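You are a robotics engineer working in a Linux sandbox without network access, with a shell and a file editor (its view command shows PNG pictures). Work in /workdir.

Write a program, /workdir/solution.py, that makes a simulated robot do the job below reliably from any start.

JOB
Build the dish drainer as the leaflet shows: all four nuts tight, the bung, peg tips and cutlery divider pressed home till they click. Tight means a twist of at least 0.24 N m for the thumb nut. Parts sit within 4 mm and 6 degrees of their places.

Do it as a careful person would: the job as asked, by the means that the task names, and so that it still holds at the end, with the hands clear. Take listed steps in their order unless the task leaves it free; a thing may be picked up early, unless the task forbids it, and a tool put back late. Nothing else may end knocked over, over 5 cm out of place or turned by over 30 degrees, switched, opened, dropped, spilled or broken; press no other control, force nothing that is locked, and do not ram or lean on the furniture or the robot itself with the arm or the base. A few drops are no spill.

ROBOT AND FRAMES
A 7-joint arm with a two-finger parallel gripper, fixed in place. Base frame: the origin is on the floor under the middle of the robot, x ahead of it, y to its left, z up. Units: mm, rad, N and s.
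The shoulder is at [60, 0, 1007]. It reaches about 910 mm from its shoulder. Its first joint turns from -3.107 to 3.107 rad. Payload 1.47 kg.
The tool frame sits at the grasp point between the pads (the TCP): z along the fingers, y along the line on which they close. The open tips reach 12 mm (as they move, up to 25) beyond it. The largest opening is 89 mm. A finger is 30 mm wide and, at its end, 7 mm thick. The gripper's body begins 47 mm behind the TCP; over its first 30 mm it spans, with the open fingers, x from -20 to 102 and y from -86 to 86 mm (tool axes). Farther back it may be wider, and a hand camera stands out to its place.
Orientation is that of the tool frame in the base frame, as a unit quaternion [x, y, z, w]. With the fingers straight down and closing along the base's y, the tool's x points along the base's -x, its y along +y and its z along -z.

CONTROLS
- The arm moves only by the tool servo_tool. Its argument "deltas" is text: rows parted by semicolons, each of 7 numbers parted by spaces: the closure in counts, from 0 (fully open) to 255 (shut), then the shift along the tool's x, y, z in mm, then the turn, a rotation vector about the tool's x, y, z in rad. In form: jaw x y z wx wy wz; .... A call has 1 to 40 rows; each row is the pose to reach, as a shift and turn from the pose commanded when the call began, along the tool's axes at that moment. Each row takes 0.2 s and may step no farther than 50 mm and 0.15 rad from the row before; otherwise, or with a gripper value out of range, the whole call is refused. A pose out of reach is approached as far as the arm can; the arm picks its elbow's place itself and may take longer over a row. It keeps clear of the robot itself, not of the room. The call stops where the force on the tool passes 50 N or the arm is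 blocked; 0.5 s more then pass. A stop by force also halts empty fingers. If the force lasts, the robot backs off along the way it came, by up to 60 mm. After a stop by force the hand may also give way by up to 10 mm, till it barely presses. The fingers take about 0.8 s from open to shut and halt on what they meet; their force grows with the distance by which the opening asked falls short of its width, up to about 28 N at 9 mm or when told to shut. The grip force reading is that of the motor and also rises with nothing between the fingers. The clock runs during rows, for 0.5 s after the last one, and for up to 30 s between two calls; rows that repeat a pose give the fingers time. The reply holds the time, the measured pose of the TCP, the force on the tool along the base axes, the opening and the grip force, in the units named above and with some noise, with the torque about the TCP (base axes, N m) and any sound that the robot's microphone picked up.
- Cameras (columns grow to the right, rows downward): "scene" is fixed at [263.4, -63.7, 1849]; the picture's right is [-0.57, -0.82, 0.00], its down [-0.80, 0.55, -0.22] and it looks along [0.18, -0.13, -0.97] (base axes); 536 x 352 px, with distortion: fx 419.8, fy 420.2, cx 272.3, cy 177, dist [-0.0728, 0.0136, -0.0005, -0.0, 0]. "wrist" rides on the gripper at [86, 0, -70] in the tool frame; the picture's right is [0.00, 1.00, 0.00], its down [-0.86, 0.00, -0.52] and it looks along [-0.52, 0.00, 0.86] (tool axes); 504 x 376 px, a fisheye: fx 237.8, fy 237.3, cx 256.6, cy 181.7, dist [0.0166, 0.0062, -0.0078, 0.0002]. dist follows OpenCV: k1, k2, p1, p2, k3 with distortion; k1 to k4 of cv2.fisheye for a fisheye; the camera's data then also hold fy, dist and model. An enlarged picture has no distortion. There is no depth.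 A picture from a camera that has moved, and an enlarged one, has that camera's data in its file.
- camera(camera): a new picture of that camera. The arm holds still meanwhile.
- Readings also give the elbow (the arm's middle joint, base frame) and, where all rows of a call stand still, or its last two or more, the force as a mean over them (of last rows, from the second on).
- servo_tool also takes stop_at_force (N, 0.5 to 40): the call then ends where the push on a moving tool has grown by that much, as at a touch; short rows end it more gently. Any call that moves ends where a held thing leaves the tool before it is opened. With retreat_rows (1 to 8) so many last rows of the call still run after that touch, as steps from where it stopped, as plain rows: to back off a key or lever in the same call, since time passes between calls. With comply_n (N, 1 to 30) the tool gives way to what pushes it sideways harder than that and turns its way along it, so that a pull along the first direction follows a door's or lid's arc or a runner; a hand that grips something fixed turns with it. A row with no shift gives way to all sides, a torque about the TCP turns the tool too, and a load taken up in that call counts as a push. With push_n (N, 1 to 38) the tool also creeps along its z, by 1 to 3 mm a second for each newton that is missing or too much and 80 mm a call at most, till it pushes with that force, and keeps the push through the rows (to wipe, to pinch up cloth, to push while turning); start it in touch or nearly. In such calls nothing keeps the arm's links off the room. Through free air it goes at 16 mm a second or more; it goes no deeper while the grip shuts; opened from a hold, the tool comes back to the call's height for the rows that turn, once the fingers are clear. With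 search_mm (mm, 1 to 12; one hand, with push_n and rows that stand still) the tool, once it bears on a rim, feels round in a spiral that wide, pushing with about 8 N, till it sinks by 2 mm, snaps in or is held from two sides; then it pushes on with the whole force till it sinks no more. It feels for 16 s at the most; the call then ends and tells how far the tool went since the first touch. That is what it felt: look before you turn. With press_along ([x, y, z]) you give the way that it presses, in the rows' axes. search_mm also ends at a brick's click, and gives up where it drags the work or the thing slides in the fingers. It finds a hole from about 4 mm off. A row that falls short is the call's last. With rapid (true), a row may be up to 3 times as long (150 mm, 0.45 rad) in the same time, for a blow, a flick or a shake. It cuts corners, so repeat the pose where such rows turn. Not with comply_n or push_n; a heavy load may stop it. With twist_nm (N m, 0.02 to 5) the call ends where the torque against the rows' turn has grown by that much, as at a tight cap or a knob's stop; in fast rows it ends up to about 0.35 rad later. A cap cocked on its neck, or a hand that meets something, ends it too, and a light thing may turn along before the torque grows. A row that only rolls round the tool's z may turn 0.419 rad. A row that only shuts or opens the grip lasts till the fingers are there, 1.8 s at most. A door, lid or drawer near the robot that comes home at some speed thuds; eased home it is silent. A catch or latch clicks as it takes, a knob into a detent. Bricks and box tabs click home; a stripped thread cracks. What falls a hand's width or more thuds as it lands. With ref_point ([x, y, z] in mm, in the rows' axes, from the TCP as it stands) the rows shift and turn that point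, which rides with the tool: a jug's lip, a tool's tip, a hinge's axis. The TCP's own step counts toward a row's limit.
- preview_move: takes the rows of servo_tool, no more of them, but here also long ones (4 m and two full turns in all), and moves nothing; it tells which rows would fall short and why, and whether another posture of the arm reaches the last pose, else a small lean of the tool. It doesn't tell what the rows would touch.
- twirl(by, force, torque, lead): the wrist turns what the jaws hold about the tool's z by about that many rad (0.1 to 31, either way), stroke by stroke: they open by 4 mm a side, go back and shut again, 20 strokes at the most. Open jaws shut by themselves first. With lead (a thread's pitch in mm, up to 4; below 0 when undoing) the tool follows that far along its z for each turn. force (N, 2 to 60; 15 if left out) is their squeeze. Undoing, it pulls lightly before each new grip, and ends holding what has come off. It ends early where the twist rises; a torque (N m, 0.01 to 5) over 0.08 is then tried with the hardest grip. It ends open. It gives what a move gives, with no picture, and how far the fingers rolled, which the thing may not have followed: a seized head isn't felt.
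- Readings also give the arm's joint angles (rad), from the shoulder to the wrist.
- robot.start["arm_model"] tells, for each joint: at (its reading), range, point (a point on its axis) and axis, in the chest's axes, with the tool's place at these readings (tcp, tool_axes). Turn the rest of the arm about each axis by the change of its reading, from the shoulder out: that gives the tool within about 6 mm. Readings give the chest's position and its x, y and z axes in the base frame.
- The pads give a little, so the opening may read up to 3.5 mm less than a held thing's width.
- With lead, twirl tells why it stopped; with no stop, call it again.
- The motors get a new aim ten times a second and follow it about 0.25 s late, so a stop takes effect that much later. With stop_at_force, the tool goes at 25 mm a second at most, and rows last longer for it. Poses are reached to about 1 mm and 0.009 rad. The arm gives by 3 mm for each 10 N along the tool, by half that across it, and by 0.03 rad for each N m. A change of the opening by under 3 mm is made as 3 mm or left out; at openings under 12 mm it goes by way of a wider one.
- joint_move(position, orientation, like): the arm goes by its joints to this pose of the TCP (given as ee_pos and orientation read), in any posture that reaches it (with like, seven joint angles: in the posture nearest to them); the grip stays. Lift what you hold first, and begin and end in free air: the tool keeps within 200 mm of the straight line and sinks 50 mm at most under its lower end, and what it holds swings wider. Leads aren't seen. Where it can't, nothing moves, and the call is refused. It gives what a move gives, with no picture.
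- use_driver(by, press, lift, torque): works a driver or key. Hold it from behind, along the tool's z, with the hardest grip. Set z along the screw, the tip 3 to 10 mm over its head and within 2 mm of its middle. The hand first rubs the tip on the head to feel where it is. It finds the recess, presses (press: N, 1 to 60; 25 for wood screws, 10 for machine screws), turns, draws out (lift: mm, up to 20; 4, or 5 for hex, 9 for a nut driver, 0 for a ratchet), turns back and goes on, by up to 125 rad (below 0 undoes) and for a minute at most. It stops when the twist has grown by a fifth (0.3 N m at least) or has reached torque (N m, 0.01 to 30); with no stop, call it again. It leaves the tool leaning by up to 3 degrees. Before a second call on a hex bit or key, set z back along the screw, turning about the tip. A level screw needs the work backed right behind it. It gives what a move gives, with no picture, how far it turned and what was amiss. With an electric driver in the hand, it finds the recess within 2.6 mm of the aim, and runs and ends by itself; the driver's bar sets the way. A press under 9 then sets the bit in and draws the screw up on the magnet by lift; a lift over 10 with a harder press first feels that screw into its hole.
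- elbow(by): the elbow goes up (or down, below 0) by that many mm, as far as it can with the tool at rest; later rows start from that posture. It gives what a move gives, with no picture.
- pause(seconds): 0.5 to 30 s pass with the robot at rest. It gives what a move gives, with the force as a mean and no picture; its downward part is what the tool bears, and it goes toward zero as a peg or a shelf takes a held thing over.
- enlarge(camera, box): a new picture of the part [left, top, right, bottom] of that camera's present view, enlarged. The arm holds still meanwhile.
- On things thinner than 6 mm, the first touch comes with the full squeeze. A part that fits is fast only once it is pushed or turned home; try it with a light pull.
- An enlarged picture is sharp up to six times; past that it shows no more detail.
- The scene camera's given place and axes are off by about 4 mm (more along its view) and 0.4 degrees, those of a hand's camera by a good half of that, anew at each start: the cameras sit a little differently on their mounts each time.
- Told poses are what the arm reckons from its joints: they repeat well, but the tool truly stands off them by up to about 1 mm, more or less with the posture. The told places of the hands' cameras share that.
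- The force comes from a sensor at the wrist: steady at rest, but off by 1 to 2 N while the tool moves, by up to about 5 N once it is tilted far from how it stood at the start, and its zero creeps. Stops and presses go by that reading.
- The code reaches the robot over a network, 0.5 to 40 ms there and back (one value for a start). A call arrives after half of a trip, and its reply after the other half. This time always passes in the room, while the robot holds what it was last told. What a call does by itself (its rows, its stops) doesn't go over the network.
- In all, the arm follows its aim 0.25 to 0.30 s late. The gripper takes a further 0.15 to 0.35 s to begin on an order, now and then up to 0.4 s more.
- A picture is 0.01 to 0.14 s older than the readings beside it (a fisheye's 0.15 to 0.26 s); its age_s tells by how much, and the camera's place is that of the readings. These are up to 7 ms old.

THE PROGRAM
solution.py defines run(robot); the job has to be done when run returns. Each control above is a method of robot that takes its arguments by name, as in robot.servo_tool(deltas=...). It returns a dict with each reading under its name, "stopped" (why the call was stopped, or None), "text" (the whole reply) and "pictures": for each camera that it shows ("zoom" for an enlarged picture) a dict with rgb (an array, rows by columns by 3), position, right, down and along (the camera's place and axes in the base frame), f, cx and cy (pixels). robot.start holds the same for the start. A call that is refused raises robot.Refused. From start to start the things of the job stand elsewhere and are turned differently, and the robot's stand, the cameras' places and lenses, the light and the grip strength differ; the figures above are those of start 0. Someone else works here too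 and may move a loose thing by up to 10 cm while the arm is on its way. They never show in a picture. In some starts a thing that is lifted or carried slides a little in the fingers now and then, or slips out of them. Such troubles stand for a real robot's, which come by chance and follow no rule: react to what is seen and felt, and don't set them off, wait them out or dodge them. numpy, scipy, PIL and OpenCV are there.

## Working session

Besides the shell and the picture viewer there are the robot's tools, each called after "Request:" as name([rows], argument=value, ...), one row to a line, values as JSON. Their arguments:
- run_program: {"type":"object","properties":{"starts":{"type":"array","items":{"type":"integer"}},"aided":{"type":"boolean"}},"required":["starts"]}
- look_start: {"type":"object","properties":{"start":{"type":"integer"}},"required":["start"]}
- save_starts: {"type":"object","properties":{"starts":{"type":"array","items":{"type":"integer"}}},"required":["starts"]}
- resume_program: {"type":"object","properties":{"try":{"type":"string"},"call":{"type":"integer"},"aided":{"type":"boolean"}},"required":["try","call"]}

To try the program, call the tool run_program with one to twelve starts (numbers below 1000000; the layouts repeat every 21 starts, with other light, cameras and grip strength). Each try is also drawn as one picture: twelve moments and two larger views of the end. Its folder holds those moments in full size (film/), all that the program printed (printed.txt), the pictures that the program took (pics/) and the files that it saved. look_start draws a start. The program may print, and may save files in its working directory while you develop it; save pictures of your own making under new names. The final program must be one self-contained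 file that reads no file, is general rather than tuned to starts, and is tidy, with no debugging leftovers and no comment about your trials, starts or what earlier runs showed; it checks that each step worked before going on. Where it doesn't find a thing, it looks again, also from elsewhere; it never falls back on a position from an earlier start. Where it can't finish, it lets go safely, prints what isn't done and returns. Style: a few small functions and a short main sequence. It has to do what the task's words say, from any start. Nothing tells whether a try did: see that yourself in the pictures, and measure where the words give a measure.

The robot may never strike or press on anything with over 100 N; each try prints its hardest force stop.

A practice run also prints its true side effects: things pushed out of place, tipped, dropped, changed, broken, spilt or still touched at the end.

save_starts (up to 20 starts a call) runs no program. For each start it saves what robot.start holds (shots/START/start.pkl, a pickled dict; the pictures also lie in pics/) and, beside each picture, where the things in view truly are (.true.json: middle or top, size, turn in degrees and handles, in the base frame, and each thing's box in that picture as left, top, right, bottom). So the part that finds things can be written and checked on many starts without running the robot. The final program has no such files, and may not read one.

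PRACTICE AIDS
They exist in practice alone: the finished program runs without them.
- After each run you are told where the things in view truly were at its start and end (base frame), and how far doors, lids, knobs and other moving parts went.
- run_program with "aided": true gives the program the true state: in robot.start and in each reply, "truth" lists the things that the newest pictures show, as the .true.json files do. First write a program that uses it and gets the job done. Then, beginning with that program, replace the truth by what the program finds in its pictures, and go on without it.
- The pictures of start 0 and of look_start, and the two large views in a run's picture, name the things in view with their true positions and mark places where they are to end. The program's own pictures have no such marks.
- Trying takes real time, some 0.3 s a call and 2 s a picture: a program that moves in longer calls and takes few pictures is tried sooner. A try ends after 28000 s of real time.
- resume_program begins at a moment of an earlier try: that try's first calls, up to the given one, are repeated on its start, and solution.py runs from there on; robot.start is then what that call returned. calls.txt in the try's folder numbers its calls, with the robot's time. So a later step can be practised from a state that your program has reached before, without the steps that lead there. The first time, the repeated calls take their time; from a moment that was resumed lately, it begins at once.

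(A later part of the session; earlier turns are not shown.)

```bash
cd /workdir && cat src/g*.py src/h*.py
```

```text
# ---------------------------------------------------------------- picking

PITCHES = (0, 0.15, 0.3, 0.45, 0.6, 0.75, 0.9, 1.05, -0.15, -0.3, -0.45, -0.55)
YAWS = np.arange(24) * np.pi / 12


def opening(kind):
    return min(kind.width + {HOOP: 7, RAIL: 8, BUNG: 22}.get(kind, 16), WIDEST)


def pinch(kind, yaw, pitch, roll=0.0):
    """The tool's pose for a grip over the origin, with the lowest corner of the fingers at its height."""
    aside = 0 if kind.long else np.clip(25 * pitch, -8, 8)
    height = (15 - abs(aside)) * abs(np.sin(pitch)) + 7 * np.cos(pitch) + (kind.width / 2 + 7) * abs(roll)
    return shift(z=height) @ downward(yaw, pitch, roll) @ shift(aside, 0, 7 - tips_beyond(kind.width))


def grasps(part):
    """The tool poses, in the frame of a part's stance, at which it can be gripped, each with its drawback."""
    kind = part.kind
    rolls = (0, -0.12, 0.12, -0.24, 0.24) if kind is HOOP else (0,)
    if not part.fallen:
        spots = {RAIL: [(x, 0, (x / 22) ** 2) for x in range(-108, 109, 36)],
                 HOOP: [(0, 0, 0), (0, 12, 2)]}.get(kind, [(0, 0, 0)])
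        return [(drawback, shift(x, 0, kind.tips + z) @ pinch(kind, yaw, pitch, roll)) for x, z, drawback in spots
                for yaw in YAWS[::12 if kind.long else 1] for pitch in PITCHES for roll in rolls]
    axis, heights = part.pose[:3, 0 if kind.long else 2], part.cloud[:, 2]
    x, y, z = apply(part.pose, (0, 0, kind.grip))
    spot = inv(part.pose) @ shift(x, y, max(heights.min() + 1.5, z - 9, min(heights.max() - 45, z)))
    yaws = np.arctan2(axis[1], axis[0]) + YAWS[::1 if abs(axis[2]) > 0.97 else 12]
    return [(0, spot @ pinch(kind, yaw, pitch, roll)) for yaw in yaws for pitch in PITCHES for roll in rolls[:3]]


def stance(part):
    """The pose that a part takes between the fingers; in the holder it may lean a little."""
    return part.pose if part.fallen else upright(part.pose, part.kind.tips + 20)


def best_seat(kind, seat, room, period, *holds):
    """The least effort with which a part can be held in a seat by some grasps, and the seat turned to suit."""
    seats = [frame(turn(z=yaw)[:3, :3] @ seat[:3, :3], seat[:3, 3]) for yaw in YAWS[::int(period / 0.26) or 1]]
    return min(((sum(room.effort(seat @ grasp, kind.width + 7) for grasp in holds), seat) for seat in seats), key=first)


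def lies(kind, grasp):
    """How a held part may be put down, with the drawbacks: upright, tilted and left to settle, on its side if it
    is upside down, or just as it hangs."""
    across = turn(z=np.pi / 2 - np.arctan2(grasp[1, 1], grasp[0, 1]))
    tilts = [(10, 0.3)] * int(kind.top < 30) + [(30, np.pi / 2)] * int(grasp[2, 2] > 0.3)
    return ([(drawback, turn(y=way * tilt) @ across) for drawback, tilt in tilts for way in (1, -1) if not kind.long]
            + [(0, SAME), (100, frame((downward(0) @ inv(grasp))[:3, :3], 0))])


def free_places(bench, kind):
    """The handiest places in which parts have stood and one of this kind may be put down."""
    suited = LOOSE if kind in LOOSE and not kind.long else (kind, RAIL)
    places = [place for place in bench.places if place.kind in suited]
    return sorted(places, key=lambda place: abs(apart(place.pose, shift(*SHOULDER)) - 450))[:6]


def best_rest(bench, kind, grasp, room):
    """The least effort with which a part can be put down, and its pose there. One that is left lying is turned
    so that it can be taken again from the side of its top."""
    options = [(np.inf, None)]
    for place, (drawback, lie) in itertools.product(free_places(bench, kind), lies(kind, grasp)):
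        rest, in_holder = kind.resting(upright(place.pose, 0) @ lie, place.pose[2, 3]), place.kind not in LOOSE
        gap = max(2 - room.headroom(rest @ grasp, hand_blocks(kind.width + 7)), 0)  # the fingers are down first
        if gap > 12 or (in_holder and lie is not SAME):
            continue
        holds = [grasp]
        if lean(rest) > 0.35 and not kind.long:
            later = [hold for _, hold in grasps(Thing(kind, shift(z=-gap) @ rest, fallen=True))]
            holds.append(min(later, key=lambda hold: abs(hold[2, 2] + 0.78)))
        cost, rest = best_seat(kind, shift(z=gap) @ rest, room, np.pi * kind.long, *holds)
        points = apply(rest, kind.shape.cloud)
        if room.tree.query(points[points[:, 2] > bench.level + 30 * in_holder - 1])[0].min() > 6:
            topples = kind is HOOP and not in_holder and lie is SAME
            options.append((cost + drawback + 2 * gap + 150 * topples, shift(z=-gap) @ rest))
    return min(options, key=first)


def onward(bench, part, seat, grasp, room):
    """The least effort with which a part goes on from a grasp; a fallen one may be put down once more."""
    direct = best_seat(part.kind, seat, room, part.kind.period, grasp)[0]
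    return min(direct, 30 + best_rest(bench, part.kind, grasp, room)[0]) if part.fallen and direct > 30 else direct


def best_grasp(bench, part, seat):
    """The effort and the grasp that suit both a part's place and its seat."""
    kind, room = part.kind, bench.room(part)
    options = sorted(((drawback + room.effort(stance(part) @ grasp, opening(kind)), grasp)
                      for drawback, grasp in grasps(part)), key=first)
    best, later = (np.inf, None), {}
    for cost, grasp in options:
        if cost < best[0]:
            key = tuple((grasp.ravel() if kind.period else grasp[2, :3]).round(1))
            if key not in later:
                later[key] = onward(bench, part, seat, grasp, room)
            best = min(best, (cost + later[key], grasp), key=first)
    return best[0] + part.doubt - 200 * part.fallen, best[1]


def forget(bench, part):
    bench.loose.remove(part)
    bench.lost = part.pose


def choose(bench, step):
    """The part that is to be taken for a step, and its grasp."""
    seat = bench.base.pose @ step.seat
    options = [best_grasp(bench, part, seat) + (part,) for part in bench.loose if part.kind is step.kind]
    if not options:
        raise Trouble(f"no {step.kind.name} is to be seen")
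    cost, grasp, part = min(options, key=first)
    part.doubt += 0.5
    if cost == np.inf or part.doubt > 4:
        forget(bench, part)
        raise Trouble(f"the {step.kind.name} is out of reach or hemmed in")
    return part, grasp


def review(bench, part):
    """Looks down on a part and its surroundings, and finds again what has been moved."""
    view = bench.arm.look()
    if part.kind not in LOOSE and not part.fallen and bench.holder.overlies(part.pose):
        if not sight_fixture(bench, bench.holder, view):
            refind(bench, bench.holder)
    for gone in take_stock(bench, [view], part.pose[:3, 3], 240):
        if bench.lacking(gone.kind):
            bench.lost = gone.pose
            search(bench, gone.kind)


def sight(bench, part):
    """Looks closely at a loose part and corrects its pose; False if it is not there."""
    kind, arm = part.kind, bench.arm
    view = arm.look() if kind is RAIL else arm.zoom(part.cloud[part.cloud[:, 2] > part.cloud[:, 2].max() - 45], 16)
    spread = {HOOP: (1.5, 1.5, 0, 0.1, 0.005, 0.02), PEG: (1.5, 1.5, 0, 0.02, 0.02, 0)}.get(
        kind, (10, 10, 0, 0, 0, 0.05 * bool(kind.period)))
    about = part.pose
    if part.fallen:
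        spread, about = (5, 5, 0.5, 0.03, 0.03, 0.1), shift(*part.cloud.mean(0))
    guesses = [part.pose @ other for other in LOOKALIKES.get(kind, [SAME])]
    reach = 13 if kind in LOOSE else 8
    score, pose = fit([view.behind(bench.covers(part))], kind.shape, part.pose, spread, reach, about, guesses)
    there = score > (0.45 if part.fallen else 0.55) and apart(pose @ kind.middle, part.pose @ kind.middle) < 20
    if there:
        part.pose = pose
    return there


def clearing(part):
    """How far the fingers must rise from their grip to be clear of a part."""
    return np.ptp(part.cloud[:, 2]).clip(max=45) + 10 if part.fallen else part.kind.top - part.kind.tips + 10


def approach(bench, step):
    """Brings the open hand round a part for a step, in a grasp that also suits its seat."""
    kind, arm = step.kind, bench.arm
    part, grasp = choose(bench, step)
    height = max(SAFE - kind.tips * (not part.fallen), clearing(part) + 25)
    bench.travel(within_reach(shift(z=height) @ part.pose @ grasp, 635), opening(kind))
    review(bench, part)
    part, grasp = choose(bench, step)
    over = clearing(part)
    bench.travel(shift(z=over) @ stance(part) @ grasp, opening(kind))
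    if not sight(bench, part):
        forget(bench, part)
        bench.doubted.append(part)
        raise Trouble(f"the {kind.name} is not as it was")
    arm.settle(shift(z=over - 5) @ stance(part) @ grasp)
    if arm.halted or not arm.lift(5 - over, 5, stop_at_force=8):
        bench.bumps.append(apply(arm.fingertips, np.outer((1, -1), (0, arm.width / 2 + 6, 0))))
        raise Trouble(f"the fingers met something on their way to the {kind.name}")
    return part


def centred(kind, pose):
    """The pose, in the tool's frame, into which the shutting fingers push a part."""
    axis, point = pose[:3, 0 if kind.long else 2], apply(pose, (0, 0, kind.grip))
    return shift(point[0], 0, point[2]) @ turn(*np.cross(axis, unit(axis * (1, 0, 1)))) @ shift(*-point) @ pose


def fetch(bench, step):
    """Takes a part for a step and lifts it clear."""
    kind, arm = step.kind, bench.arm
    if bench.lacking(kind):
        search(bench, kind)
    part = approach(bench, step)
    arm.grip(0)
    if not kind.width - 5 < arm.width < opening(kind) - 4:
        arm.grip(opening(kind))
        raise Trouble(f"the fingers missed the {kind.name}")
    bench.loose.remove(part)
    bench.places += [part] * (not part.fallen)
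    bench.held = Thing(kind, centred(kind, inv(arm.tool) @ part.pose))
    arm.lift(24, 8)
    bench.check_hold()
    if part.fallen or kind is RAIL:
        sight_held(bench)


def squeezed(held, width):
    """The shape of a soft part in the fingers."""
    across = held.pose[1, :3]
    pressed = frame(np.eye(3) - max(1 - (width + 0.3) / held.kind.width, 0) * np.outer(across, across), 0)
    return Shape(held.kind.shape.placed(pressed), held.kind.shape.step)


def sight_held(bench):
    """Looks at the part in the fingers and corrects its pose, also after it has slid or swung."""
    held, arm = bench.held, bench.arm
    arm.rest()
    bench.check_hold()
    kind, expected = held.kind, arm.tool @ held.pose
    shape = squeezed(held, arm.width) if kind is TIP else kind.shape
    views = [arm.look() if kind is RAIL else arm.zoom(apply(expected, kind.shape.cloud), 12)]
    about = shift(*apply(expected, (0, 0, kind.grip))) @ downward(heading(arm.tool))
    plane, roll = about[:3, [0, 2]].T, 0.1 if kind is HOOP else 0.008
    swings = itertools.product(np.arange(-5, 6) * 0.06 if kind is HOOP else (0,), np.arange(-4, 5) * 0.06)
    guesses = [about @ turn(*swing) @ inv(about) @ expected for swing in swings]
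    fits = [fit(views, shape, expected, (0.7, 0.2, 0.3, roll, 0.015, 0.01), 1.5, about, plane=plane),
            fit(views, shape, expected, (0, 0.2, 6, roll, 0.015, 0.01), 14, about, plane=plane[1:]),
            fit(views, shape, expected, (1.5, 0.2, 6, roll, 0.15, 0.01), 14, about, guesses, plane)]
    score, pose = max(((score - 0.04 * freedom, pose) for freedom, (score, pose) in enumerate(fits)), key=first)
    if score > 0.3:
        held.pose = inv(arm.tool) @ pose


# ---------------------------------------------------------------- placing

LEAD, FREE_RUN = 1.25, 18.2  # the nuts' pitch (mm), and how far they spin before they near the rail (rad)
TIGHT, TIGHT_ENOUGH = 0.33, 0.28  # N m


class Missed(Trouble):
    """The held part did not find its way in."""


def bring(bench, step):
    """Carries the held part over its place on the base; gives its seat, turned to suit the hand."""
    held, base = bench.held, bench.base
    for _ in range(3):
        cost, seat = best_seat(step.kind, base.pose @ step.seat, bench.room(), step.kind.period, inv(held.pose))
        if cost == np.inf:
            set_down(bench)
            raise Trouble(f"the {step.kind.name} does not go in as it is held")
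        local = inv(base.pose) @ seat
        bench.carry(shift(z=step.entry + 22) @ seat @ inv(held.pose))
        if sight_fixture(bench, base, bench.arm.look()):
            return base.pose @ local
        refind(bench, base)
    raise Trouble("the base does not show clearly")


def sight_seat(bench, step, seat):
    """The pose of a seat, from a close look at what the part goes onto."""
    if step.host is None:
        return seat
    rim = step.host.cloud[step.host.cloud[:, 2] > step.entry - 6]
    view = bench.arm.zoom(apply(seat, rim[np.abs(rim[:, :2]).max(1) < 60]), 8).behind(bench.carried()[0].solids)
    sway = 0.02 * (step.kind is TIP)
    score, pose = fit([view], step.host, seat, (3, 3, 0, sway, sway, 0.01 * (step.kind is HOOP)), 5 if sway else 3)
    if score < 0.3:
        raise Trouble(f"the seat of the {step.kind.name} does not show clearly")
    return upright(pose, step.entry)


def line_up(bench, step, seat):
    """Looks at the held part and at its seat from just above it; gives the seat as seen."""
    held, arm = bench.held, bench.arm
    hover = shift(z=step.entry + 20) @ seat @ inv(held.pose)
    back = -24 * to_polar(hover)[5] * unit(hover[:3, 0] * (1, 1, 0))
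    arm.follow(descent(arm.aim[2, 3], shift(*back) @ hover))
    before = held.pose
    sight_held(bench)
    if differ(before, held.pose, 5, 0.05):
        raise Trouble(f"the {step.kind.name} has moved in the fingers")
    return sight_seat(bench, step, seat)


def on_both_studs(arm):
    """Lowers a rail over the ends of its studs; False if one of them bears it up."""
    before = np.array(arm.now["torque"])
    return arm.lift(-8, 2, stop_at_force=6) and abs((arm.now["torque"] - before) @ arm.tool[:3, 1]) < 0.13


def insert(bench, step, seat, misses):
    """Lowers the held part into its host; after misses it turns a long part a little and feels round with others."""
    kind, arm = step.kind, bench.arm
    goal = seat @ turn(z=0.009 * kind.long * (0, 0, 1, -1)[misses % 4]) @ inv(bench.held.pose)
    caught = step.entry - {RAIL: 5, HOOP: 2 if misses else 5}.get(kind, 1.2)  # below this the chamfers lead it

    def height():
        return arm.tool[2, 3] - goal[2, 3]

    arm.settle(shift(z=step.entry + 4) @ goal)
    if kind is not RAIL or on_both_studs(arm):
        arm.lift(-height() - 8, 2, stop_at_force=6)
        if step.entered < height() < caught:
            arm.lift(-height() - 8, 2, stop_at_force=14)
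        elif height() > step.entered and misses and not kind.long:
            arm.rows([np.zeros(6)] * 3, push_n=10, search_mm=4, press_along=list(-arm.tool[2, :3]))
    bench.check_hold()
    if not -6 < height() < step.entered:
        drawn_out = arm.lift(step.entry + 10 - height(), 3, stop_at_force=12 if height() > step.entry - 5 else 7)
        bench.check_hold()
        if drawn_out or height() > step.entry - 5:
            raise Missed(f"the {kind.name} did not go in")


def press(arm, force, depth):
    """Pushes straight down until there is a click, the force is reached or the hand has sunk this deep."""
    start, zero = arm.tool[:3, 3], np.array(arm.now["force"])
    heard, push = len(arm.sounds), np.zeros(3)
    while len(arm.sounds) == heard and push[2] < force and arm.tool[2, 3] > start[2] - depth:
        across = 0.7 * (start - arm.tool[:3, 3] + 0.25 * push)[:2]
        if not arm.move(shift(*across, -np.clip(0.5 * (force + 3 - push[2]), 2, 7)) @ arm.aim, 3):
            break
        push = arm.now["force"] - zero
    arm.move(frame(arm.aim[:3, :3], np.r_[start[:2], arm.tool[2, 3]]), 10)


def release(bench):
    kind, bench.held = bench.held.kind, None
    bench.arm.grip(min(bench.arm.width + 11.5, opening(kind)))


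def step_back(arm, kind):
    if abs(arm.tool[2, 1]) > 0.3:
        arm.move(arm.aim @ shift(z=-30), 15)
    arm.lift(kind.top - kind.tips + 18, 15)


def press_from_above(bench, part, pose, force):
    """Presses a part that stands at a pose in its seat with the shut fingertips."""
    arm, room = bench.arm, bench.room(part)
    head = shift(*apply(pose, (0, 0, part.kind.top)))
    tools = [head @ downward(yaw, pitch) @ shift(z=-tips_beyond(0))
             for yaw in heading(pose) + np.arange(12) * np.pi / 6 for pitch in (0, 0.15, 0.3)]
    tool = min(tools, key=lambda pose: room.effort(pose, 0))
    bench.travel(shift(z=45) @ tool, 0)
    arm.settle(shift(z=12) @ tool)
    arm.lift(-20, 2, stop_at_force=4)
    press(arm, force, 8 if part.kind in CLICKING else 30)
    arm.lift(30, 15)


def free_sweep(bench, part, tool):
    """The range of the wrist's turn, about its present one, in which the hand clears everything."""
    polar, room = to_polar(tool), bench.room(part)
    blocks = [block for block in hand_blocks(part.kind.width + 11) + [CAMERA] if block.high[2] < 0]
    ends = []
    for way in (-0.1, 0.1):
        end = polar[3]
        while abs(end + way) < 2.5 or way * end < 0:
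            if room.gaps(from_polar(np.r_[polar[:3], end + way, 0, 0, 0]), blocks).min() < 6:
                break
            end += way
        ends.append(end)
    return ends


def final_twist(arm, zero):
    """Turns the gripped nut in small steps; gives the greatest twist that it took."""
    most = 0.0
    for k in range(24):
        arm.roll(0.036)
        most = max(most, arm.now["torque"][2] - zero)
        if most > TIGHT or (k > 7 and most < 0.1):
            break
    return most


def tighten(bench, part, seat):
    """Spins a nut down its stud, stroke by stroke, and turns it until the twist shows it tight; False if not."""
    arm, spun, snug, twist = bench.arm, 0.0, False, 0.0
    arm.move(shift(*seat[:3, 3]) @ shift(z=NUT.tips + 4 + tips_beyond(NUT.width)) @ downward(heading(arm.aim)))
    low, high = free_sweep(bench, part, arm.aim)
    for _ in range(30):
        back = low - to_polar(arm.aim)[3]
        arm.roll(max(back, -1.0) if snug else back)
        if snug:
            arm.rest()
        zero, before = arm.now["torque"][2], to_polar(arm.aim)[3]
        arm.grip(0)
        gripped = arm.width > NUT.width - 5
        if gripped and snug:
            twist = final_twist(arm, zero)
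            snug = twist > 0.1
        elif gripped and spun < FREE_RUN - 0.05:
            snug = not arm.roll(min(high - low, FREE_RUN - spun), lead=LEAD, twist_nm=0.2)
        elif gripped:
            snug = not arm.roll(min(high - low, 2.0), 0.05, LEAD * (spun < 22), twist_nm=0.13)
        spun += to_polar(arm.tool)[3] - before
        arm.grip(NUT.width + 11)
        if twist > TIGHT_ENOUGH or not gripped:
            break
    return twist > TIGHT_ENOUGH


def inspect(bench, part):
    """The pose of a part in its seat, as seen from here or else from higher up; None if it is not there."""
    kind, arm, seat = part.kind, bench.arm, bench.base.pose @ part.pose
    sway = 0.04 if kind in (HOOP, PEG) else 0.015
    spread = (0.4, 0.4, 6, sway, sway, 0.02 * bool(kind.period))
    guesses = [seat @ turn(x=angle) for angle in ((-0.05, 0, 0.05) if kind is HOOP else (0,))]
    for reach in (8, 30):
        view = arm.look() if kind is RAIL else arm.zoom(apply(seat, kind.shape.cloud), 2 + reach)
        score, pose = fit([view.behind(bench.covers(part))], kind.shape, seat, spread, reach, guesses=guesses,
                          plane=np.array([UP, arm.tool[:3, 1]]))
        if score > 0.5:
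            return pose
        bench.travel(within_reach(shift(z=50) @ arm.aim, 635))
        if not sight_fixture(bench, bench.base, arm.look()):
            refind(bench, bench.base)
        seat = bench.base.pose @ part.pose
    return None


def secure(bench, part, heard):
    """Sees to it that a part which has been let go in its seat is down, and tight or clicked where it must be."""
    kind, arm, seat = part.kind, bench.arm, bench.base.pose @ part.pose
    tight = kind is not NUT or tighten(bench, part, seat)
    step_back(arm, kind)
    for attempt in range(4):
        pose = inspect(bench, part)
        if pose is None:
            bench.built.remove(part)
            bench.lost = seat
            raise Trouble(f"the {kind.name} is not in its place")
        down = pose[2, 3] - seat[2, 3] < 3
        if down and tight and (kind not in CLICKING or "snap" in arm.sounds[heard:]):
            return
        if kind is NUT:
            tight = tighten(bench, part, seat)
            step_back(arm, kind)
        elif attempt < 3:
            press_from_above(bench, part, pose, 44 if kind in CLICKING else 20)
    raise Trouble(f"the {kind.name} does not go home")


def place(bench, step, misses):
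    """Sets the held part in its seat and lets it go."""
    arm, heard = bench.arm, len(bench.arm.sounds)
    seat = line_up(bench, step, bring(bench, step))
    insert(bench, step, seat, misses)
    if step.kind in CLICKING and "snap" not in arm.sounds[heard:]:
        press(arm, 40, step.entered + 3)
    bench.built.append(Thing(step.kind, inv(bench.base.pose) @ seat))
    release(bench)


def set_down(bench):
    """Puts the held part down in a free place."""
    held, arm = bench.held, bench.arm
    sight_held(bench)
    cost, rest = best_rest(bench, held.kind, inv(held.pose), bench.room())
    if cost == np.inf:
        raise Trouble(f"there is no place for the {held.kind.name} as it is held")
    bench.carry(shift(z=LOW) @ rest @ inv(held.pose))
    sight_held(bench)
    arm.settle(shift(z=22) @ rest @ inv(held.pose))
    arm.lift(-32, 2, stop_at_force=4)
    release(bench)
    part = Thing(held.kind, rest, fallen=lean(rest) > 0.35)
    if part.fallen:
        bench.lost = rest @ part.kind.middle
    else:
        part.pose = part.kind.resting(upright(rest, 0), bench.level) if part.kind in LOOSE else rest
        bench.loose.append(part)
    arm.lift(clearing(part) + 8, 15)


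# ---------------------------------------------------------------- the job

def prepare(bench):
    for _ in range(3):
        try:
            survey(bench)
            return calibrate(bench)
        except Trouble as trouble:
            print("looking again:", trouble)
    raise Trouble("the table could not be surveyed")


def build(bench, step):
    """Does one step of the leaflet, trying again after a mishap."""
    count, misses, bench.bumps, bench.doubted = len(bench.built), 0, [], []
    for _ in range(20):
        try:
            if len(bench.built) == count:
                bench.unwind()
                if not bench.held:
                    fetch(bench, step)
                if misses == 4 and step.kind in LOOSE:
                    misses = 0
                    set_down(bench)
                    continue
                heard = len(bench.arm.sounds)
                place(bench, step, misses)
            return secure(bench, bench.built[-1], heard)
        except Trouble as trouble:
            print("trying again:", trouble)
            misses += isinstance(trouble, Missed)
    raise Trouble(f"the {step.kind.name} could not be fitted")


def withdraw(bench):
    """Puts down whatever is held and takes the hand clear."""
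    try:
        if bench.held:
            set_down(bench)
        bench.travel(from_polar([bearing(bench.arm.aim[:3, 3]), 400, bench.level + 320, 0, 0, 0, 0]))
    except Trouble as trouble:
        print("the hand is not clear:", trouble)


def run(robot):
    bench, done = Bench(robot), 0
    try:
        prepare(bench)
        for step in PLAN:
            build(bench, step)
            done += 1
    except Trouble as trouble:
        print(f"stopped: {trouble}; not done:", ", ".join(step.kind.name for step in PLAN[done:]))
    withdraw(bench)
```

```bash
cd /workdir && cat dev/hooks.py dev/x2.py dev/x4.py dev/ev.sh dev/show.sh dev/around.sh dev/ed.py
```

```text
# ======== dev hooks
import pickle, time, os, sys, traceback
np.set_printoptions(precision=2,suppress=True,linewidth=170)
_out=open('out.txt','w'); _n=[0]; _log=[]; _t=[0.]; _calls=[0]
os.makedirs('fits',exist_ok=True)
def P(*x): print('[%d %.0f]'%(_calls[0],_t[0]),*x,file=_out,flush=True)
def _overlay(view,items,text=''):
    im=(255*(view.rgb[:,:,::-1]/255.)**0.7).astype(np.uint8).copy()
    for k,(sh,po) in enumerate(items):
        p,w,_=seen_outline(view,sh,po)
        for u in view.project(apply(po,p)):
            cv2.circle(im,(int(u[0]*16),int(u[1]*16)),8,[(0,0,255),(0,255,255),(255,0,255),(0,255,0)][k%4],-1,cv2.LINE_AA,4)
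    cv2.putText(im,text,(3,14),0,0.45,(0,255,255),1)
    return im
def SNAP(view,items=(),text=''):
    _n[0]+=1; cv2.imwrite('fits/%03d.jpg'%_n[0],_overlay(view,items,'%d %s'%(_n[0],text))); return _n[0]
def _name(shape): return next((k for k,v in globals().items() if isinstance(v,Kind) and v.shape is shape),'TIP' if sys._getframe(2).f_code.co_name=='sight_held' else '?')
_fit=fit
def fit(views,shape,expected,spread,reach,*a,**k):
    t=time.process_time(); score,pose=_fit(views,shape,expected,spread,reach,*a,**k); t=time.process_time()-t
    who=sys._getframe(1).f_code.co_name
    if who not in('<genexpr>','find','<listcomp>'):
        ids=[SNAP(v,[(shape,pose)],'%s %s %.2f'%(who,_name(shape),score)) for v in views]
        P('   fit',who,_name(shape),ids,'%.2f'%score,'at',pose[:3,3],'d',pose[:3,3]-expected[:3,3],np.degrees(to_twist(inv(expected)@pose)[3:]),'%.1fs'%t)
        if DUMP: pickle.dump(([(dict(rgb=v.rgb,focal=v.focal,centre=v.centre,lens=v.lens,pose=v.pose)) for v in views],_name(shape),expected,pose,_last[0]),open('fits/%03d.pkl'%ids[0],'wb'))
    return score,pose
DUMP=True; _last=[None]
class Rec:
    def __init__(s,r): s._r=r; s.start=r.start; s.Refused=r.Refused
    def __getattr__(s,name):
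        def f(**k):
            _calls[0]+=1; r=getattr(s._r,name)(**k)
            if 'ee_pos' in r:
                _t[0]=r['t']; _last[0]={a:r[a] for a in('ee_pos','orientation','grip_width')}
                o={a:b for a,b in k.items() if a!='deltas'}
                extra=[l for l in r['text'].split('\n') if l.split(':')[0] not in('t','ee_pos','orientation','force','torque','grip_width','grasp_force','joint angles','elbow','chest position','chest axes',"joints allow a turn about the tool's z of",'mean force','')]
                d=k.get('deltas','').split(';')
                P('  ',name[:5],*([len(d),' '.join('%.3g'%float(v) for v in d[-1].split())] if d[0] else []),o or '','>',*r['ee_pos'],'F',*r['force'],'T',r['torque'][2],'w',r['grip_width'],'J'+','.join('%.1f'%a for a in r['joint angles']),*extra)
            return r
        return f
def SCENE(robot,point,w=60,text=''):
    p=robot.start['pictures']['scene']; v=View(dict(p,model=None),told_pose(p)); u=v.project(np.array(point,float)); h=w*2/3
    u=np.clip(u,(w/2,h/2),v.size-(w/2,h/2)); z=robot.enlarge(camera='scene',box=[int(a) for a in(u[0]-w/2,u[1]-h/2,u[0]+w/2,u[1]+h/2)])['pictures']['zoom']
    return SNAP(View(z,told_pose(z)),[],text)
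_run=run
def run(robot):
    try: _run(Rec(robot))
    except BaseException:
        P(traceback.format_exc()); raise
    finally: P('end')
_KINDS={v.name:v for v in list(globals().values()) if isinstance(v,Kind)}
def SAVE(b,tag):
    T=lambda t:t and (t.kind.name,t.pose)
    pickle.dump(dict(mount=b.arm.mount,told=b.arm.told_mount,lens=b.arm.lens,jaw=b.arm.jaw,aim=b.arm.aim,level=b.level,edge=b.edge,base=T(b.base),holder=T(b.holder),leaflet=T(b.leaflet),held=T(b.held),
        loose=[T(t) for t in b.loose],built=[T(t) for t in b.built],places=[T(t) for t in b.places],call=_calls[0],scene=_scene[0]),open('state_%d.pkl'%_calls[0],'wb')); P('STATE',tag)
_scene=[None]
def LOAD(robot,path):
    d=pickle.load(open(path,'rb')); robot.start=dict(robot.start,pictures=dict(wrist=d['lens'],scene=d['scene'])); b=Bench(robot); a=b.arm; _scene[0]=d['scene']
    T=lambda t:t and Thing(_KINDS[t[0]],t[1])
    a.mount,a.told_mount,a.jaw,a.aim,a.still=d['mount'],d['told'],d['jaw'],d['aim'],False; b.level=d['level']; b.edge=d.get('edge'); b.places=[T(t) for t in d.get('places',[])]; _calls[0]=d['call']
    b.base,b.holder,b.leaflet,b.held=T(d['base']),T(d['holder']),T(d['leaflet']),T(d['held']); b.loose=[T(t) for t in d['loose']]; b.built=[T(t) for t in d['built']]
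    return b
_run2=run
def run(robot):
    _scene[0]=robot.start.get('pictures',{}).get('scene'); _run2(robot)

def print(*x,**k):
    if k: __builtins__['print'](*x,**k) if isinstance(__builtins__,dict) else __builtins__.print(*x,**k)
    else: P('PRINT',*x); sys.stdout.write(' '.join(map(str,x))+'\n')
_B=[None]
def _wrap(name,after=None):
    f=globals()[name]
    def g(*a,**k):
        t=time.process_time()
        if name=='build': SAVE(a[0],'step %d %s'%(PLAN.index(a[1]),a[1].kind.name))
        r=f(*a,**k)
        if after: after(r,time.process_time()-t,*a)
        return r
    globals()[name]=g
def _stock(r,t,b,views,*a):
    P('   stock gone',[(g.kind.name,g.pose[:2,3].round().tolist()) for g in r],'lack',[k.name for k in LOOSE if b.lacking(k)],[SNAP(v,[(p.kind.shape,p.pose) for p in b.things() if p.kind in LOOSE or p.kind in(LEAFLET,HOLDER)],'stock') for v in views],'%.1fs'%t)
def _insert(r,t,b,step,seat,*a):
    e=to_twist(inv(seat)@b.arm.tool@b.held.pose); P('   inserted',step.kind.name,e[:3],np.degrees(e[3:]))
_wrap('build'); _wrap('take_stock',_stock); _wrap('insert',_insert)
_wrap('choose',lambda r,t,*a:P('   chose',r[0].kind.name,r[0].pose[:3,3].round(),'polar',to_polar(r[0].pose@r[1])[[1,3,4,5]],'at',r[1][:3,3].round(),'%.1fs'%t))
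_wrap('examine',lambda r,t,b,k,spot:P('   EXAMINE',k.name,spot[:2,3].round(),r and (r.pose[:3,3].round(1),'lean %.0f'%np.degrees(lean(r.pose)),r.fallen),'%.1fs'%t,_exam[0]))
_any=any_poses
def any_poses(views,kind,point,level):
    found=_any(views,kind,point,level); po=found[0] if found else shift(*point); sc=match(views,kind.shape,po); _exam[0]=('%.2f'%sc,[SNAP(v,[(kind.shape,po)],'examine %.2f'%sc) for v in views])
    pickle.dump(([dict(rgb=v.rgb,focal=v.focal,centre=v.centre,lens=v.lens,pose=v.pose) for v in views],kind.name.upper(),shift(*point),po,_last[0]),open('fits/%03d.pkl'%_exam[0][1][0],'wb'))
    return found
_col=coloured
def coloured(view,part):
    pixels = view.project(part.cloud[view.shows(part.cloud)]).round().astype(int)
    P('   COLOUR %s %.2f of %d'%(part.kind.name,(tones_of(view)[pixels[:, 1], pixels[:, 0]] == list(PALETTE).index(part.kind.tone)).sum()/max(len(pixels),1),len(pixels)))
    return _col(view,part)
_exam=[None]
_wrap('best_rest',lambda r,t,*a:sys._getframe(2).f_code.co_name=='set_down' and r[1] is not None and P('   REST %.1f'%r[0],r[1][:3,3].round(),'lean %.0f'%np.degrees(lean(r[1])),'polar',to_polar(r[1]@a[2])[[1,3,4,5]]))
_low=Bench.low_way
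def _low_way(b,room,corners,goal,pace):
    way=_low(b,room,corners,goal,pace)
    if pace<30:
        z=np.array([(t@b.held.pose)[2,3]-b.level for t in way]); P('   WAY',b.held.kind.name,'corners',len(corners),'n',len(way),'z',z[::max(1,len(z)//10)].round().astype(int).tolist(),int(z[-1]))
    return way
Bench.low_way=_low_way
_wrap('final_twist',lambda r,t,*a:P('   TWIST %.2f'%r))
_wrap('calibrate',lambda r,t,b:P('   CAL level %.1f'%b.level,to_twist(inv(b.arm.told_mount)@b.arm.mount)*[1,1,1,57,57,57],'leaflet',b.leaflet and b.leaflet.pose[:2,3]))

# ---- experiment: let each part go once on its way
import zlib
_dropped=set(); _rng=[None]; _cur=[None]
STEPS=[0,1,2,3,4,5,7,8,9,10,11,12,13,14,15,16,17,18,19]
DROPS={0,1,2,3,4,5,15,16,17,18,19}
_bring0=bring
def bring(bench,step):
    i=PLAN.index(step); arm=bench.arm; r=_rng[0]
    if i in DROPS and i not in _dropped:
        _dropped.add(i); follow=arm.follow
        def f(poses,**o):
            arm.follow=follow; k=int(r.uniform(0,0.55)*len(poses))
            if k: follow(poses[:k])
            P('DROP',step.kind.name,(arm.tool@bench.held.pose)[:3,3].round())
            jaw=int((WIDEST-arm.width-4)/0.349); tw=[to_twist(inv(arm.aim)@p) for p in poses[k:k+5]]
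            arm.aim=arm.aim@from_twist(tw[-1])
            arm.call('servo_tool',deltas=';'.join('%d '%(jaw if j<2 else 255)+' '.join('%.4f'%v for v in t) for j,t in enumerate(tw))); arm.grip(0)
            if arm.width>step.kind.width-6: P('NOT DROPPED')
            return False
        arm.follow=f
    return _bring0(bench,step)
_secure0=secure
def secure(bench,part,heard):
    if part.kind is NUT:
        part.pose=shift(z=6)@part.pose; return step_back(bench.arm,NUT)
    return _secure0(bench,part,heard)
def run(robot):
    bench=Bench(robot); _rng[0]=np.random.default_rng(zlib.crc32(robot.start['pictures']['wrist']['rgb'].tobytes()))
    prepare(bench); failed=0
    for i in STEPS:
        step=PLAN[i]
        try: build(bench,step); P('DONE',step.kind.name)
        except Trouble as t:
            P('FAILED',step.kind.name,t); failed+=1
            if bench.held: bench.held=None; bench.arm.grip(60)
            bench.built.append(Thing(step.kind,step.seat))
            if failed>1: break

def fetch(bench, step):
    kind, arm = step.kind, bench.arm
    if bench.lacking(kind):
        search(bench, kind)
    part = approach(bench, step)
    arm.grip(kind.width - 3); P('force',arm.now['grasp_force'])
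    bench.loose.remove(part)
    bench.places += [part] * (not part.fallen)
    bench.held = Thing(kind, centred(kind, inv(arm.tool) @ part.pose))
    arm.lift(24, 8); P('force',arm.now['grasp_force'])
def run(robot):
    b=LOAD(robot,'/workdir/runs/028_start54/state_116.pkl')
    fetch(b,PLAN[3]); spot=b.arm.tool
    try: bring(b,PLAN[3])
    except Trouble as t: P(t)
    P('force',b.arm.now['grasp_force']); b.held=None
    examine(b,NUT,spot)
#!/bin/bash
# compact event list of a run
grep -E 'PRINT|DROP|DONE|FAILED|EXAMINE|REST|COLOUR|TWIST|end$|Error' /workdir/runs/$1/out.txt | sed -e 's/trying again: //' -e 's/array//' -e 's/PRINT//' -e 's/  */ /g' | awk '/EXAMINE.*None.*0\.[0-4]/{n++; next} {if(n)print "   ("n" None)"; n=0; print}' | cut -c1-115
#!/bin/bash
# compact log: show.sh run [from] [to]
f=runs/$1/out.txt; [ -f $f ] || f=$(ls -d runs/$1*|tail -1)/out.txt
awk -v a=${2:-0} -v b=${3:-99999} '{ if (match($0,/^\[[0-9]+/)) n=substr($0,2,RLENGTH-1)+0; if (n>=a && n<=b) print }' $f | grep -v ' pause ' | sed -e 's/the force on the tool changed by as much as was asked.*/F!/' -e 's/ J[-0-9.,]*//' | cut -c1-${W:-260}
#!/bin/bash
# around.sh run pattern nth before after
d=$(ls -d runs/$1|tail -1); n=$(grep "$2" $d/out.txt | sed -n "${3}p" | sed -e 's/^\[\([0-9]*\).*/\1/')
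W=${W:-170} dev/show.sh $1 $((n-$4)) $((n+$5)) | sed -E -e 's/servo ([0-9]+) ([0-9]+) [-0-9. e]* (\{|>)/s\1 \2 \3/' -e 's/ T [-0-9.]*//' 
def edit(p,*pairs):
    s=open(p).read()
    for a,b in pairs:
        assert s.count(a)==1,(p,a,s.count(a))
        s=s.replace(a,b)
    open(p,'w').write(s)
def between(p,a,b,new):
    s=open(p).read(); i=s.index(a); j=s.index(b,i+1) if b else len(s)
    open(p,'w').write(s[:i]+new+s[j:])
```

```bash
cd /workdir && cat src/*.py > solution.py && ls runs | grep ^030 | tr '\n' ' '; echo; for r in $(ls runs | grep ^030); do echo "$r: $(grep -c 'did not get' runs/$r/out.txt) $(grep FAILED runs/$r/out.txt | tr '\n' ' ' | cut -c1-200)"; done; cat dev/plan.py | head -50
```

```text
030_start1 030_start10 030_start11 030_start13 030_start16 030_start17 030_start19 030_start2 030_start3 030_start4 030_start6 030_start8 
030_start1: 1 [942 1552] FAILED tip the tip could not be fitted [1258 2529] FAILED cup the cup could not be fitted 
030_start10: 7 [269 522] FAILED bung the bung could not be fitted [685 1181] FAILED nut the nut could not be fitted 
030_start11: 0 [197 427] FAILED bung the bung could not be fitted 
030_start13: 1 [391 645] FAILED rail the rail could not be fitted [669 1148] FAILED nut the nut could not be fitted 
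030_start16: 23 [265 433] FAILED nut the nut could not be fitted [291 456] FAILED nut the nut could not be fitted 
030_start17: 0 
030_start19: 0 [1271 2237] FAILED tip the tip could not be fitted 
030_start2: 4 [331 476] FAILED rail the rail could not be fitted 
030_start3: 0 [387 632] FAILED rail the rail could not be fitted [699 1210] FAILED nut the nut could not be fitted 
030_start4: 2 
030_start6: 0 [601 1058] FAILED rail the rail could not be fitted [861 1539] FAILED nut the nut could not be fitted 
030_start8: 0 [321 512] FAILED rail the rail could not be fitted [495 760] FAILED rail the rail could not be fitted 
# offline planning of all steps from the first saved state of some runs
exec(open('/workdir/dev/base.py').read())
K={v.name:v for v in list(globals().values()) if isinstance(v,Kind)}
def load(f):
    d=pickle.load(open(f,'rb')); b=Bench.__new__(Bench); T=lambda t:t and Thing(K[t[0]],t[1])
    b.level=d['level']; b.base,b.holder,b.leaflet,b.held=T(d['base']),T(d['holder']),T(d['leaflet']),None; b.loose=[T(t) for t in d['loose']]; b.built=[T(t) for t in d['built']]; b.bumps=[]; b.places=[]; return b
def plan(s):
    f=sorted(glob.glob(f'/workdir/runs/{s}/state_*.pkl'),key=lambda n:int(n.split('_')[-1][:-4]))[0]; b=load(f); o=[]
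    for step in PLAN:
        parts=[p for p in b.loose if p.kind is step.kind]
        if not parts: o.append(step.kind.name+'?'); continue
        cost,g,part=min((best_grasp(b,p,b.base.pose@step.seat)+(p,) for p in parts),key=first)
        if g is None: o.append(step.kind.name+'INF')
        else:
            po=to_polar(g@SAME) ; pit=to_twist(inv(downward(heading(g)))@g)[3:]
            x=''+(' p%.2f'%pit[1] if abs(pit[1])>0.05 else '')+(' r%.2f'%pit[0] if abs(pit[0])>0.05 else '')+(' high' if step.kind is HOOP and g[2,3]>104 else '')+(' off' if step.kind is RAIL and abs(g[0,3])>30 else '')
            rc=recline(stance(part)@g); x+=(' REC%.2f'%rc if rc>0.5 else '')
            if x or cost>8: o.append('%s %.0f%s'%(step.kind.name,cost,x))
        b.loose.remove(part); b.built.append(Thing(step.kind,step.seat))
    return s+': '+'; '.join(o)
if __name__=='__main__':
    from multiprocessing import Pool
    for l in Pool(2).imap(plan,[s for s in sys.argv[1:] if glob.glob(f"/workdir/runs/{s}/state_*.pkl")]): print(l,flush=True)
```

```bash
cd /workdir && for r in 10 16 2 4 1 13; do echo "== $r"; n=$(grep -m1 'did not get' runs/030_start$r/out.txt | sed -e 's/^\[\([0-9]*\).*/\1/'); awk -v a=$((n-4)) -v b=$((n+5)) '{ if (match($0,/^\[[0-9]+/)) k=substr($0,2,RLENGTH-1)+0; if (k>=a && k<=b) print }' runs/030_start$r/out.txt | grep -v ' pause ' | grep -v ' fit ' | sed -E -e 's/servo ([0-9]+) ([0-9]+) [-0-9. e]* (\{|>)/s\1 \2 \3/' -e 's/ T [-0-9.]*//' | cut -c1-230; done
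```

```text
== 10
[669 1137]    s12 255 {'stop_at_force': 6} > 377.1 -57.7 799.9 F -0.2 -0.2 1.5 w 25.6 J1.4,1.1,-1.3,2.2,-2.8,-0.7,1.5 stopped in row 5: the force on the tool changed by as much as was asked; the commanded pose now lies on the row'
[670 1139]    s4 255 {'stop_at_force': 12} > 378.0 -57.4 809.1 F 0.0 0.4 0.9 w 25.6 J1.4,1.1,-1.3,2.2,-2.7,-0.8,1.4
[670 1139] PRINT trying again: the nut did not go in
[670 1139]    WAY nut corners 0 n 41 z [52, 68, 67, 71, 72, 74, 73, 77, 78, 78, 284] 283
[671 1153]    s40 255 > 445.6 -69.4 837.7 F 0.1 -1.0 -0.7 w 25.6 J0.2,0.7,-0.9,1.9,-2.2,-1.3,-2.7
[672 1157]    s40 255 > 471.8 -73.5 841.8 F 0.3 -0.5 -0.2 w 25.6 J-0.1,0.7,-0.1,1.5,-3.1,-1.2,-3.1 out of reach, approached as far as the arm can: row 16 (row 16: joint 5, 7 at its end (1 is at the shoulder); short by 2.0 mm and 0
[673 1158] PRINT trying again: the arm did not get to its goal
[673 1158]    WAY nut corners 0 n 29 z [77, 75, 73, 73, 74, 74, 73, 71, 71, 71, 67, 67, 68, 67, 64] 64
[674 1170]    s40 255 > 414.6 -62.0 826.7 F -0.2 -0.1 -0.5 w 25.6 J-0.6,-0.1,0.6,3.1,0.2,-0.5,-3.1 out of reach, approached as far as the arm can: row 40 (row 40: the arm would meet the robot's body; short by 1.0 mm and 0.052 rad)
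[675 1172] PRINT trying again: the arm did not get to its goal
[675 1172]    WAY nut corners 0 n 11 z [66, 55, 55, 56, 64, 67, 68, 68, 68, 64, 64] 64
[676 1172]    s19 255 > 415.3 -61.5 827.3 F -0.4 -0.1 -0.3 w 25.6 J-0.6,-0.1,0.6,3.1,0.2,-0.5,-3.1 out of reach, approached as far as the arm can: row 1 (row 1: the arm would meet the robot's body; short by 12.0 mm and 0.0 rad)
[677 1173] PRINT trying again: the arm did not get to its goal
[677 1173]    WAY nut corners 0 n 11 z [67, 57, 57, 57, 64, 67, 68, 68, 68, 64, 64] 64
[678 1174]    s19 255 > 415.3 -61.5 827.3 F -0.2 -0.1 -0.3 w 25.6 J-0.6,-0.1,0.6,3.1,0.2,-0.5,-3.1 out of reach, approached as far as the arm can: row 1 (row 1: the arm would meet the robot's body; short by 10.0 mm and 0.0 rad)
== 16
[243 402]    REST 56.5 [273. 502. 753.] lean 90 polar [554.5    0.55   0.    -0.56]
[243 402]    WAY nut corners 0 n 20 z [54, 61, 60, 58, 58, 60, 60, 49, 48, 46] 44
[244 409]    s19 255 > 365.9 422.0 812.7 F 0.4 0.0 -0.7 w 25.6 J3.1,-1.3,-1.6,2.2,1.3,-1.1,-1.9 out of reach, approached as far as the arm can: row 7 (row 7: joint 1 at its end (1 is at the shoulder); short by 7.0 mm and 0.07 rad)
[245 410] PRINT trying again: the arm did not get to its goal
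[245 410]    WAY nut corners 0 n 8 z [59, 58, 66, 75, 75, 75, 73, 296] 295
[246 414]    s17 255 > 365.7 419.3 812.8 F 0.4 0.5 -0.7 w 25.6 J3.1,-1.3,-1.6,2.2,1.3,-1.1,-1.9 out of reach, approached as far as the arm can: row 2 (row 2: joint 1 at its end (1 is at the shoulder); short by 11.0 mm and 0.087 ra
[247 415] PRINT trying again: the arm did not get to its goal
[247 415]    WAY nut corners 0 n 8 z [59, 59, 70, 77, 77, 77, 72, 296] 295
[248 416]    s17 255 > 365.8 417.7 814.2 F 1.0 -0.2 -0.7 w 25.6 J3.1,-1.3,-1.6,2.2,1.3,-1.1,-1.9 out of reach, approached as far as the arm can: row 2 (row 2: joint 1 at its end (1 is at the shoulder); short by 13.0 mm and 0.087 r
[249 417] PRINT trying again: the arm did not get to its goal
[249 417]    WAY nut corners 0 n 8 z [60, 60, 72, 77, 77, 77, 71, 296] 295
[250 418]    s17 255 > 365.1 415.5 815.1 F 0.2 0.0 -0.7 w 25.6 J3.1,-1.3,-1.6,2.2,1.3,-1.1,-2.0 out of reach, approached as far as the arm can: row 2 (row 2: joint 1 at its end (1 is at the shoulder); short by 13.0 mm and 0.087 ra
== 2
[775 1222]    s1 255 > 461.1 -651.3 769.9 F 0.9 -0.1 0.5 w 17.3 J-0.8,1.2,-0.5,1.0,0.6,0.8,-0.2
[776 1224]    s3 255 > 460.7 -651.2 794.0 F 0.8 -0.1 0.1 w 17.3 J-0.8,1.1,-0.5,1.0,0.6,0.8,-0.2
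[776 1224]    WAY tip corners 1 n 32 z [25, 33, 33, 33, 33, 33, 33, 35, 99, 141, 140] 150
[776 1224] DROP tip [ 460. -649.  764.]
[777 1230]    s5 255 > 498.2 -582.7 803.1 F 0.8 -0.2 0.4 w 17.7 J-0.6,1.0,-0.5,1.3,0.6,0.7,-0.3
[778 1231]    s1 255 > 498.2 -582.7 803.1 F 0.9 -0.1 0.4 w 17.7 J-0.6,1.0,-0.5,1.3,0.6,0.7,-0.3
[778 1231] NOT DROPPED
[779 1232] PRINT trying again: the arm did not get to its goal
[779 1232]    WAY tip corners 1 n 28 z [33, 33, 33, 33, 33, 33, 33, 33, 35, 60, 99, 141, 140, 140] 150
[780 1243]    s31 255 > 602.0 -103.6 920.4 F 0.6 -0.4 0.4 w 20.3 J0.3,0.2,-0.5,2.1,0.1,0.6,-0.1
[783 1245]    s1 255 > 596.5 -100.6 918.7 F 0.6 0.1 0.5 w 20.3 J0.3,0.1,-0.5,2.1,0.1,0.6,-0.1
== 4
[305 495]    s3 255 > 392.0 99.2 793.3 F -0.4 0.4 -0.2 w 25.5 J0.5,-0.1,-0.2,2.7,-0.0,0.5,0.1
[305 495]    WAY nut corners 0 n 19 z [24, 26, 26, 32, 32, 43, 43, 43, 43, 43, 46, 46, 46, 46, 46, 50, 54, 54, 64] 64
[306 500]    s10 255 > 368.0 249.6 812.0 F -0.4 0.6 0.0 w 25.5 J0.7,0.0,-0.0,2.5,0.0,0.6,-0.0
[306 500] DROP nut [369. 250. 783.]
[307 502]    s5 255 > 352.9 342.9 815.8 F 0.2 0.2 -0.1 w 25.5 J0.8,0.2,0.1,2.3,-0.0,0.7,-0.0
[308 503]    s1 255 > 352.8 342.9 815.6 F 0.0 0.2 -0.1 w 25.5 J0.8,0.2,0.1,2.3,-0.0,0.7,-0.0
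[308 503] NOT DROPPED
[309 504] PRINT trying again: the arm did not get to its goal
[309 504]    WAY nut corners 0 n 6 z [46, 43, 50, 54, 54, 64] 64
[310 508]    s5 255 > 340.9 418.3 833.3 F 0.2 0.4 -0.5 w 25.5 J0.9,0.3,0.1,2.1,-0.0,0.8,-0.0
[313 510]    s1 255 > 341.4 419.1 831.2 F 0.0 0.5 -0.5 w 25.5 J0.9,0.3,0.1,2.1,-0.0,0.8,-0.0
== 1
[953 1579]    s1 255 > 256.8 672.7 830.7 F -0.3 0.4 0.4 w 56.4 J1.1,1.1,0.4,0.9,-0.4,1.3,0.1
[954 1580]    s3 255 > 256.3 672.8 853.9 F -0.2 0.4 -0.5 w 56.4 J1.1,1.0,0.4,0.8,-0.4,1.3,0.1
[954 1580]    WAY cup corners 3 n 60 z [23, 26, 26, 26, 32, 32, 32, 32, 32, 34] 65
[954 1580] DROP cup [256. 673. 764.]
[955 1587]    s5 255 > 235.2 601.6 858.0 F -0.6 1.0 2.9 w 56.4 J0.9,0.7,0.5,1.5,-0.4,1.1,0.2
[956 1588]    s1 255 > 235.2 601.7 858.0 F -0.7 1.0 3.0 w 56.4 J0.9,0.7,0.5,1.5,-0.4,1.1,0.2
[956 1588] NOT DROPPED
[957 1589] PRINT trying again: the arm did not get to its goal
[957 1589]    WAY cup corners 3 n 56 z [26, 26, 26, 26, 32, 32, 32, 32, 32, 32, 34, 65] 65
[958 1602]    s40 255 > 484.6 79.2 862.1 F -0.2 0.3 -0.1 w 55.9 J0.1,0.0,0.1,2.3,-0.0,0.8,0.5
[959 1606]    s16 255 > 551.3 270.1 895.7 F -0.2 0.2 -0.4 w 55.9 J0.3,0.4,0.2,1.8,-0.1,1.0,0.7
[961 1607]    WAY cup corners 0 n 16 z [65, 66, 66, 116, 124, 130, 130, 131, 131, 131, 131, 131, 129, 128, 125, 213] 212
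[962 1616]    s21 255 > 373.6 191.6 1040.4 F 0.0 0.0 -0.9 w 55.6 J0.3,-0.6,0.2,2.4,0.1,1.0,-0.1
== 13
[455 760]    s3 255 > 305.3 233.6 793.0 F 0.2 0.3 -0.2 w 26.0 J1.3,-0.1,-0.5,2.7,-0.1,0.5,0.0
[455 760]    WAY nut corners 0 n 15 z [24, 53, 54, 54, 54, 54, 54, 54, 54, 54, 54, 54, 54, 54, 64] 64
[456 764]    s3 255 > 325.3 236.1 823.3 F 0.3 0.2 0.1 w 26.0 J1.3,-0.1,-0.6,2.6,-0.1,0.6,0.1
[456 764] DROP nut [325. 236. 794.]
[457 766]    s5 255 > 423.1 245.8 822.0 F 0.3 0.1 0.3 w 26.0 J1.3,0.2,-0.7,2.3,0.2,0.7,-0.2
[458 766]    s1 255 > 422.7 245.8 822.1 F 0.2 0.3 0.3 w 26.0 J1.3,0.2,-0.7,2.3,0.2,0.7,-0.2
[458 766] NOT DROPPED
[459 767] PRINT trying again: the arm did not get to its goal
[459 767]    WAY nut corners 0 n 9 z [54, 43, 43, 43, 43, 43, 54, 54, 64] 64
[460 772]    s10 255 > 560.0 260.0 832.5 F 0.4 0.3 0.0 w 26.0 J1.0,0.6,-0.6,1.8,0.4,0.9,-0.3
[461 773]    elbow {'by': 200} > 560.2 260.2 832.6 F 0.1 0.0 -0.2 w 26.0 J0.9,0.5,-0.5,1.8,0.3,0.9,-0.3 out of reach, approached as far as the arm can: row 1
[464 776]    s1 255 > 559.8 259.2 830.4 F -0.5 0.3 0.0 w 26.0 J0.9,0.5,-0.5,1.8,0.3,0.9,-0.3
```

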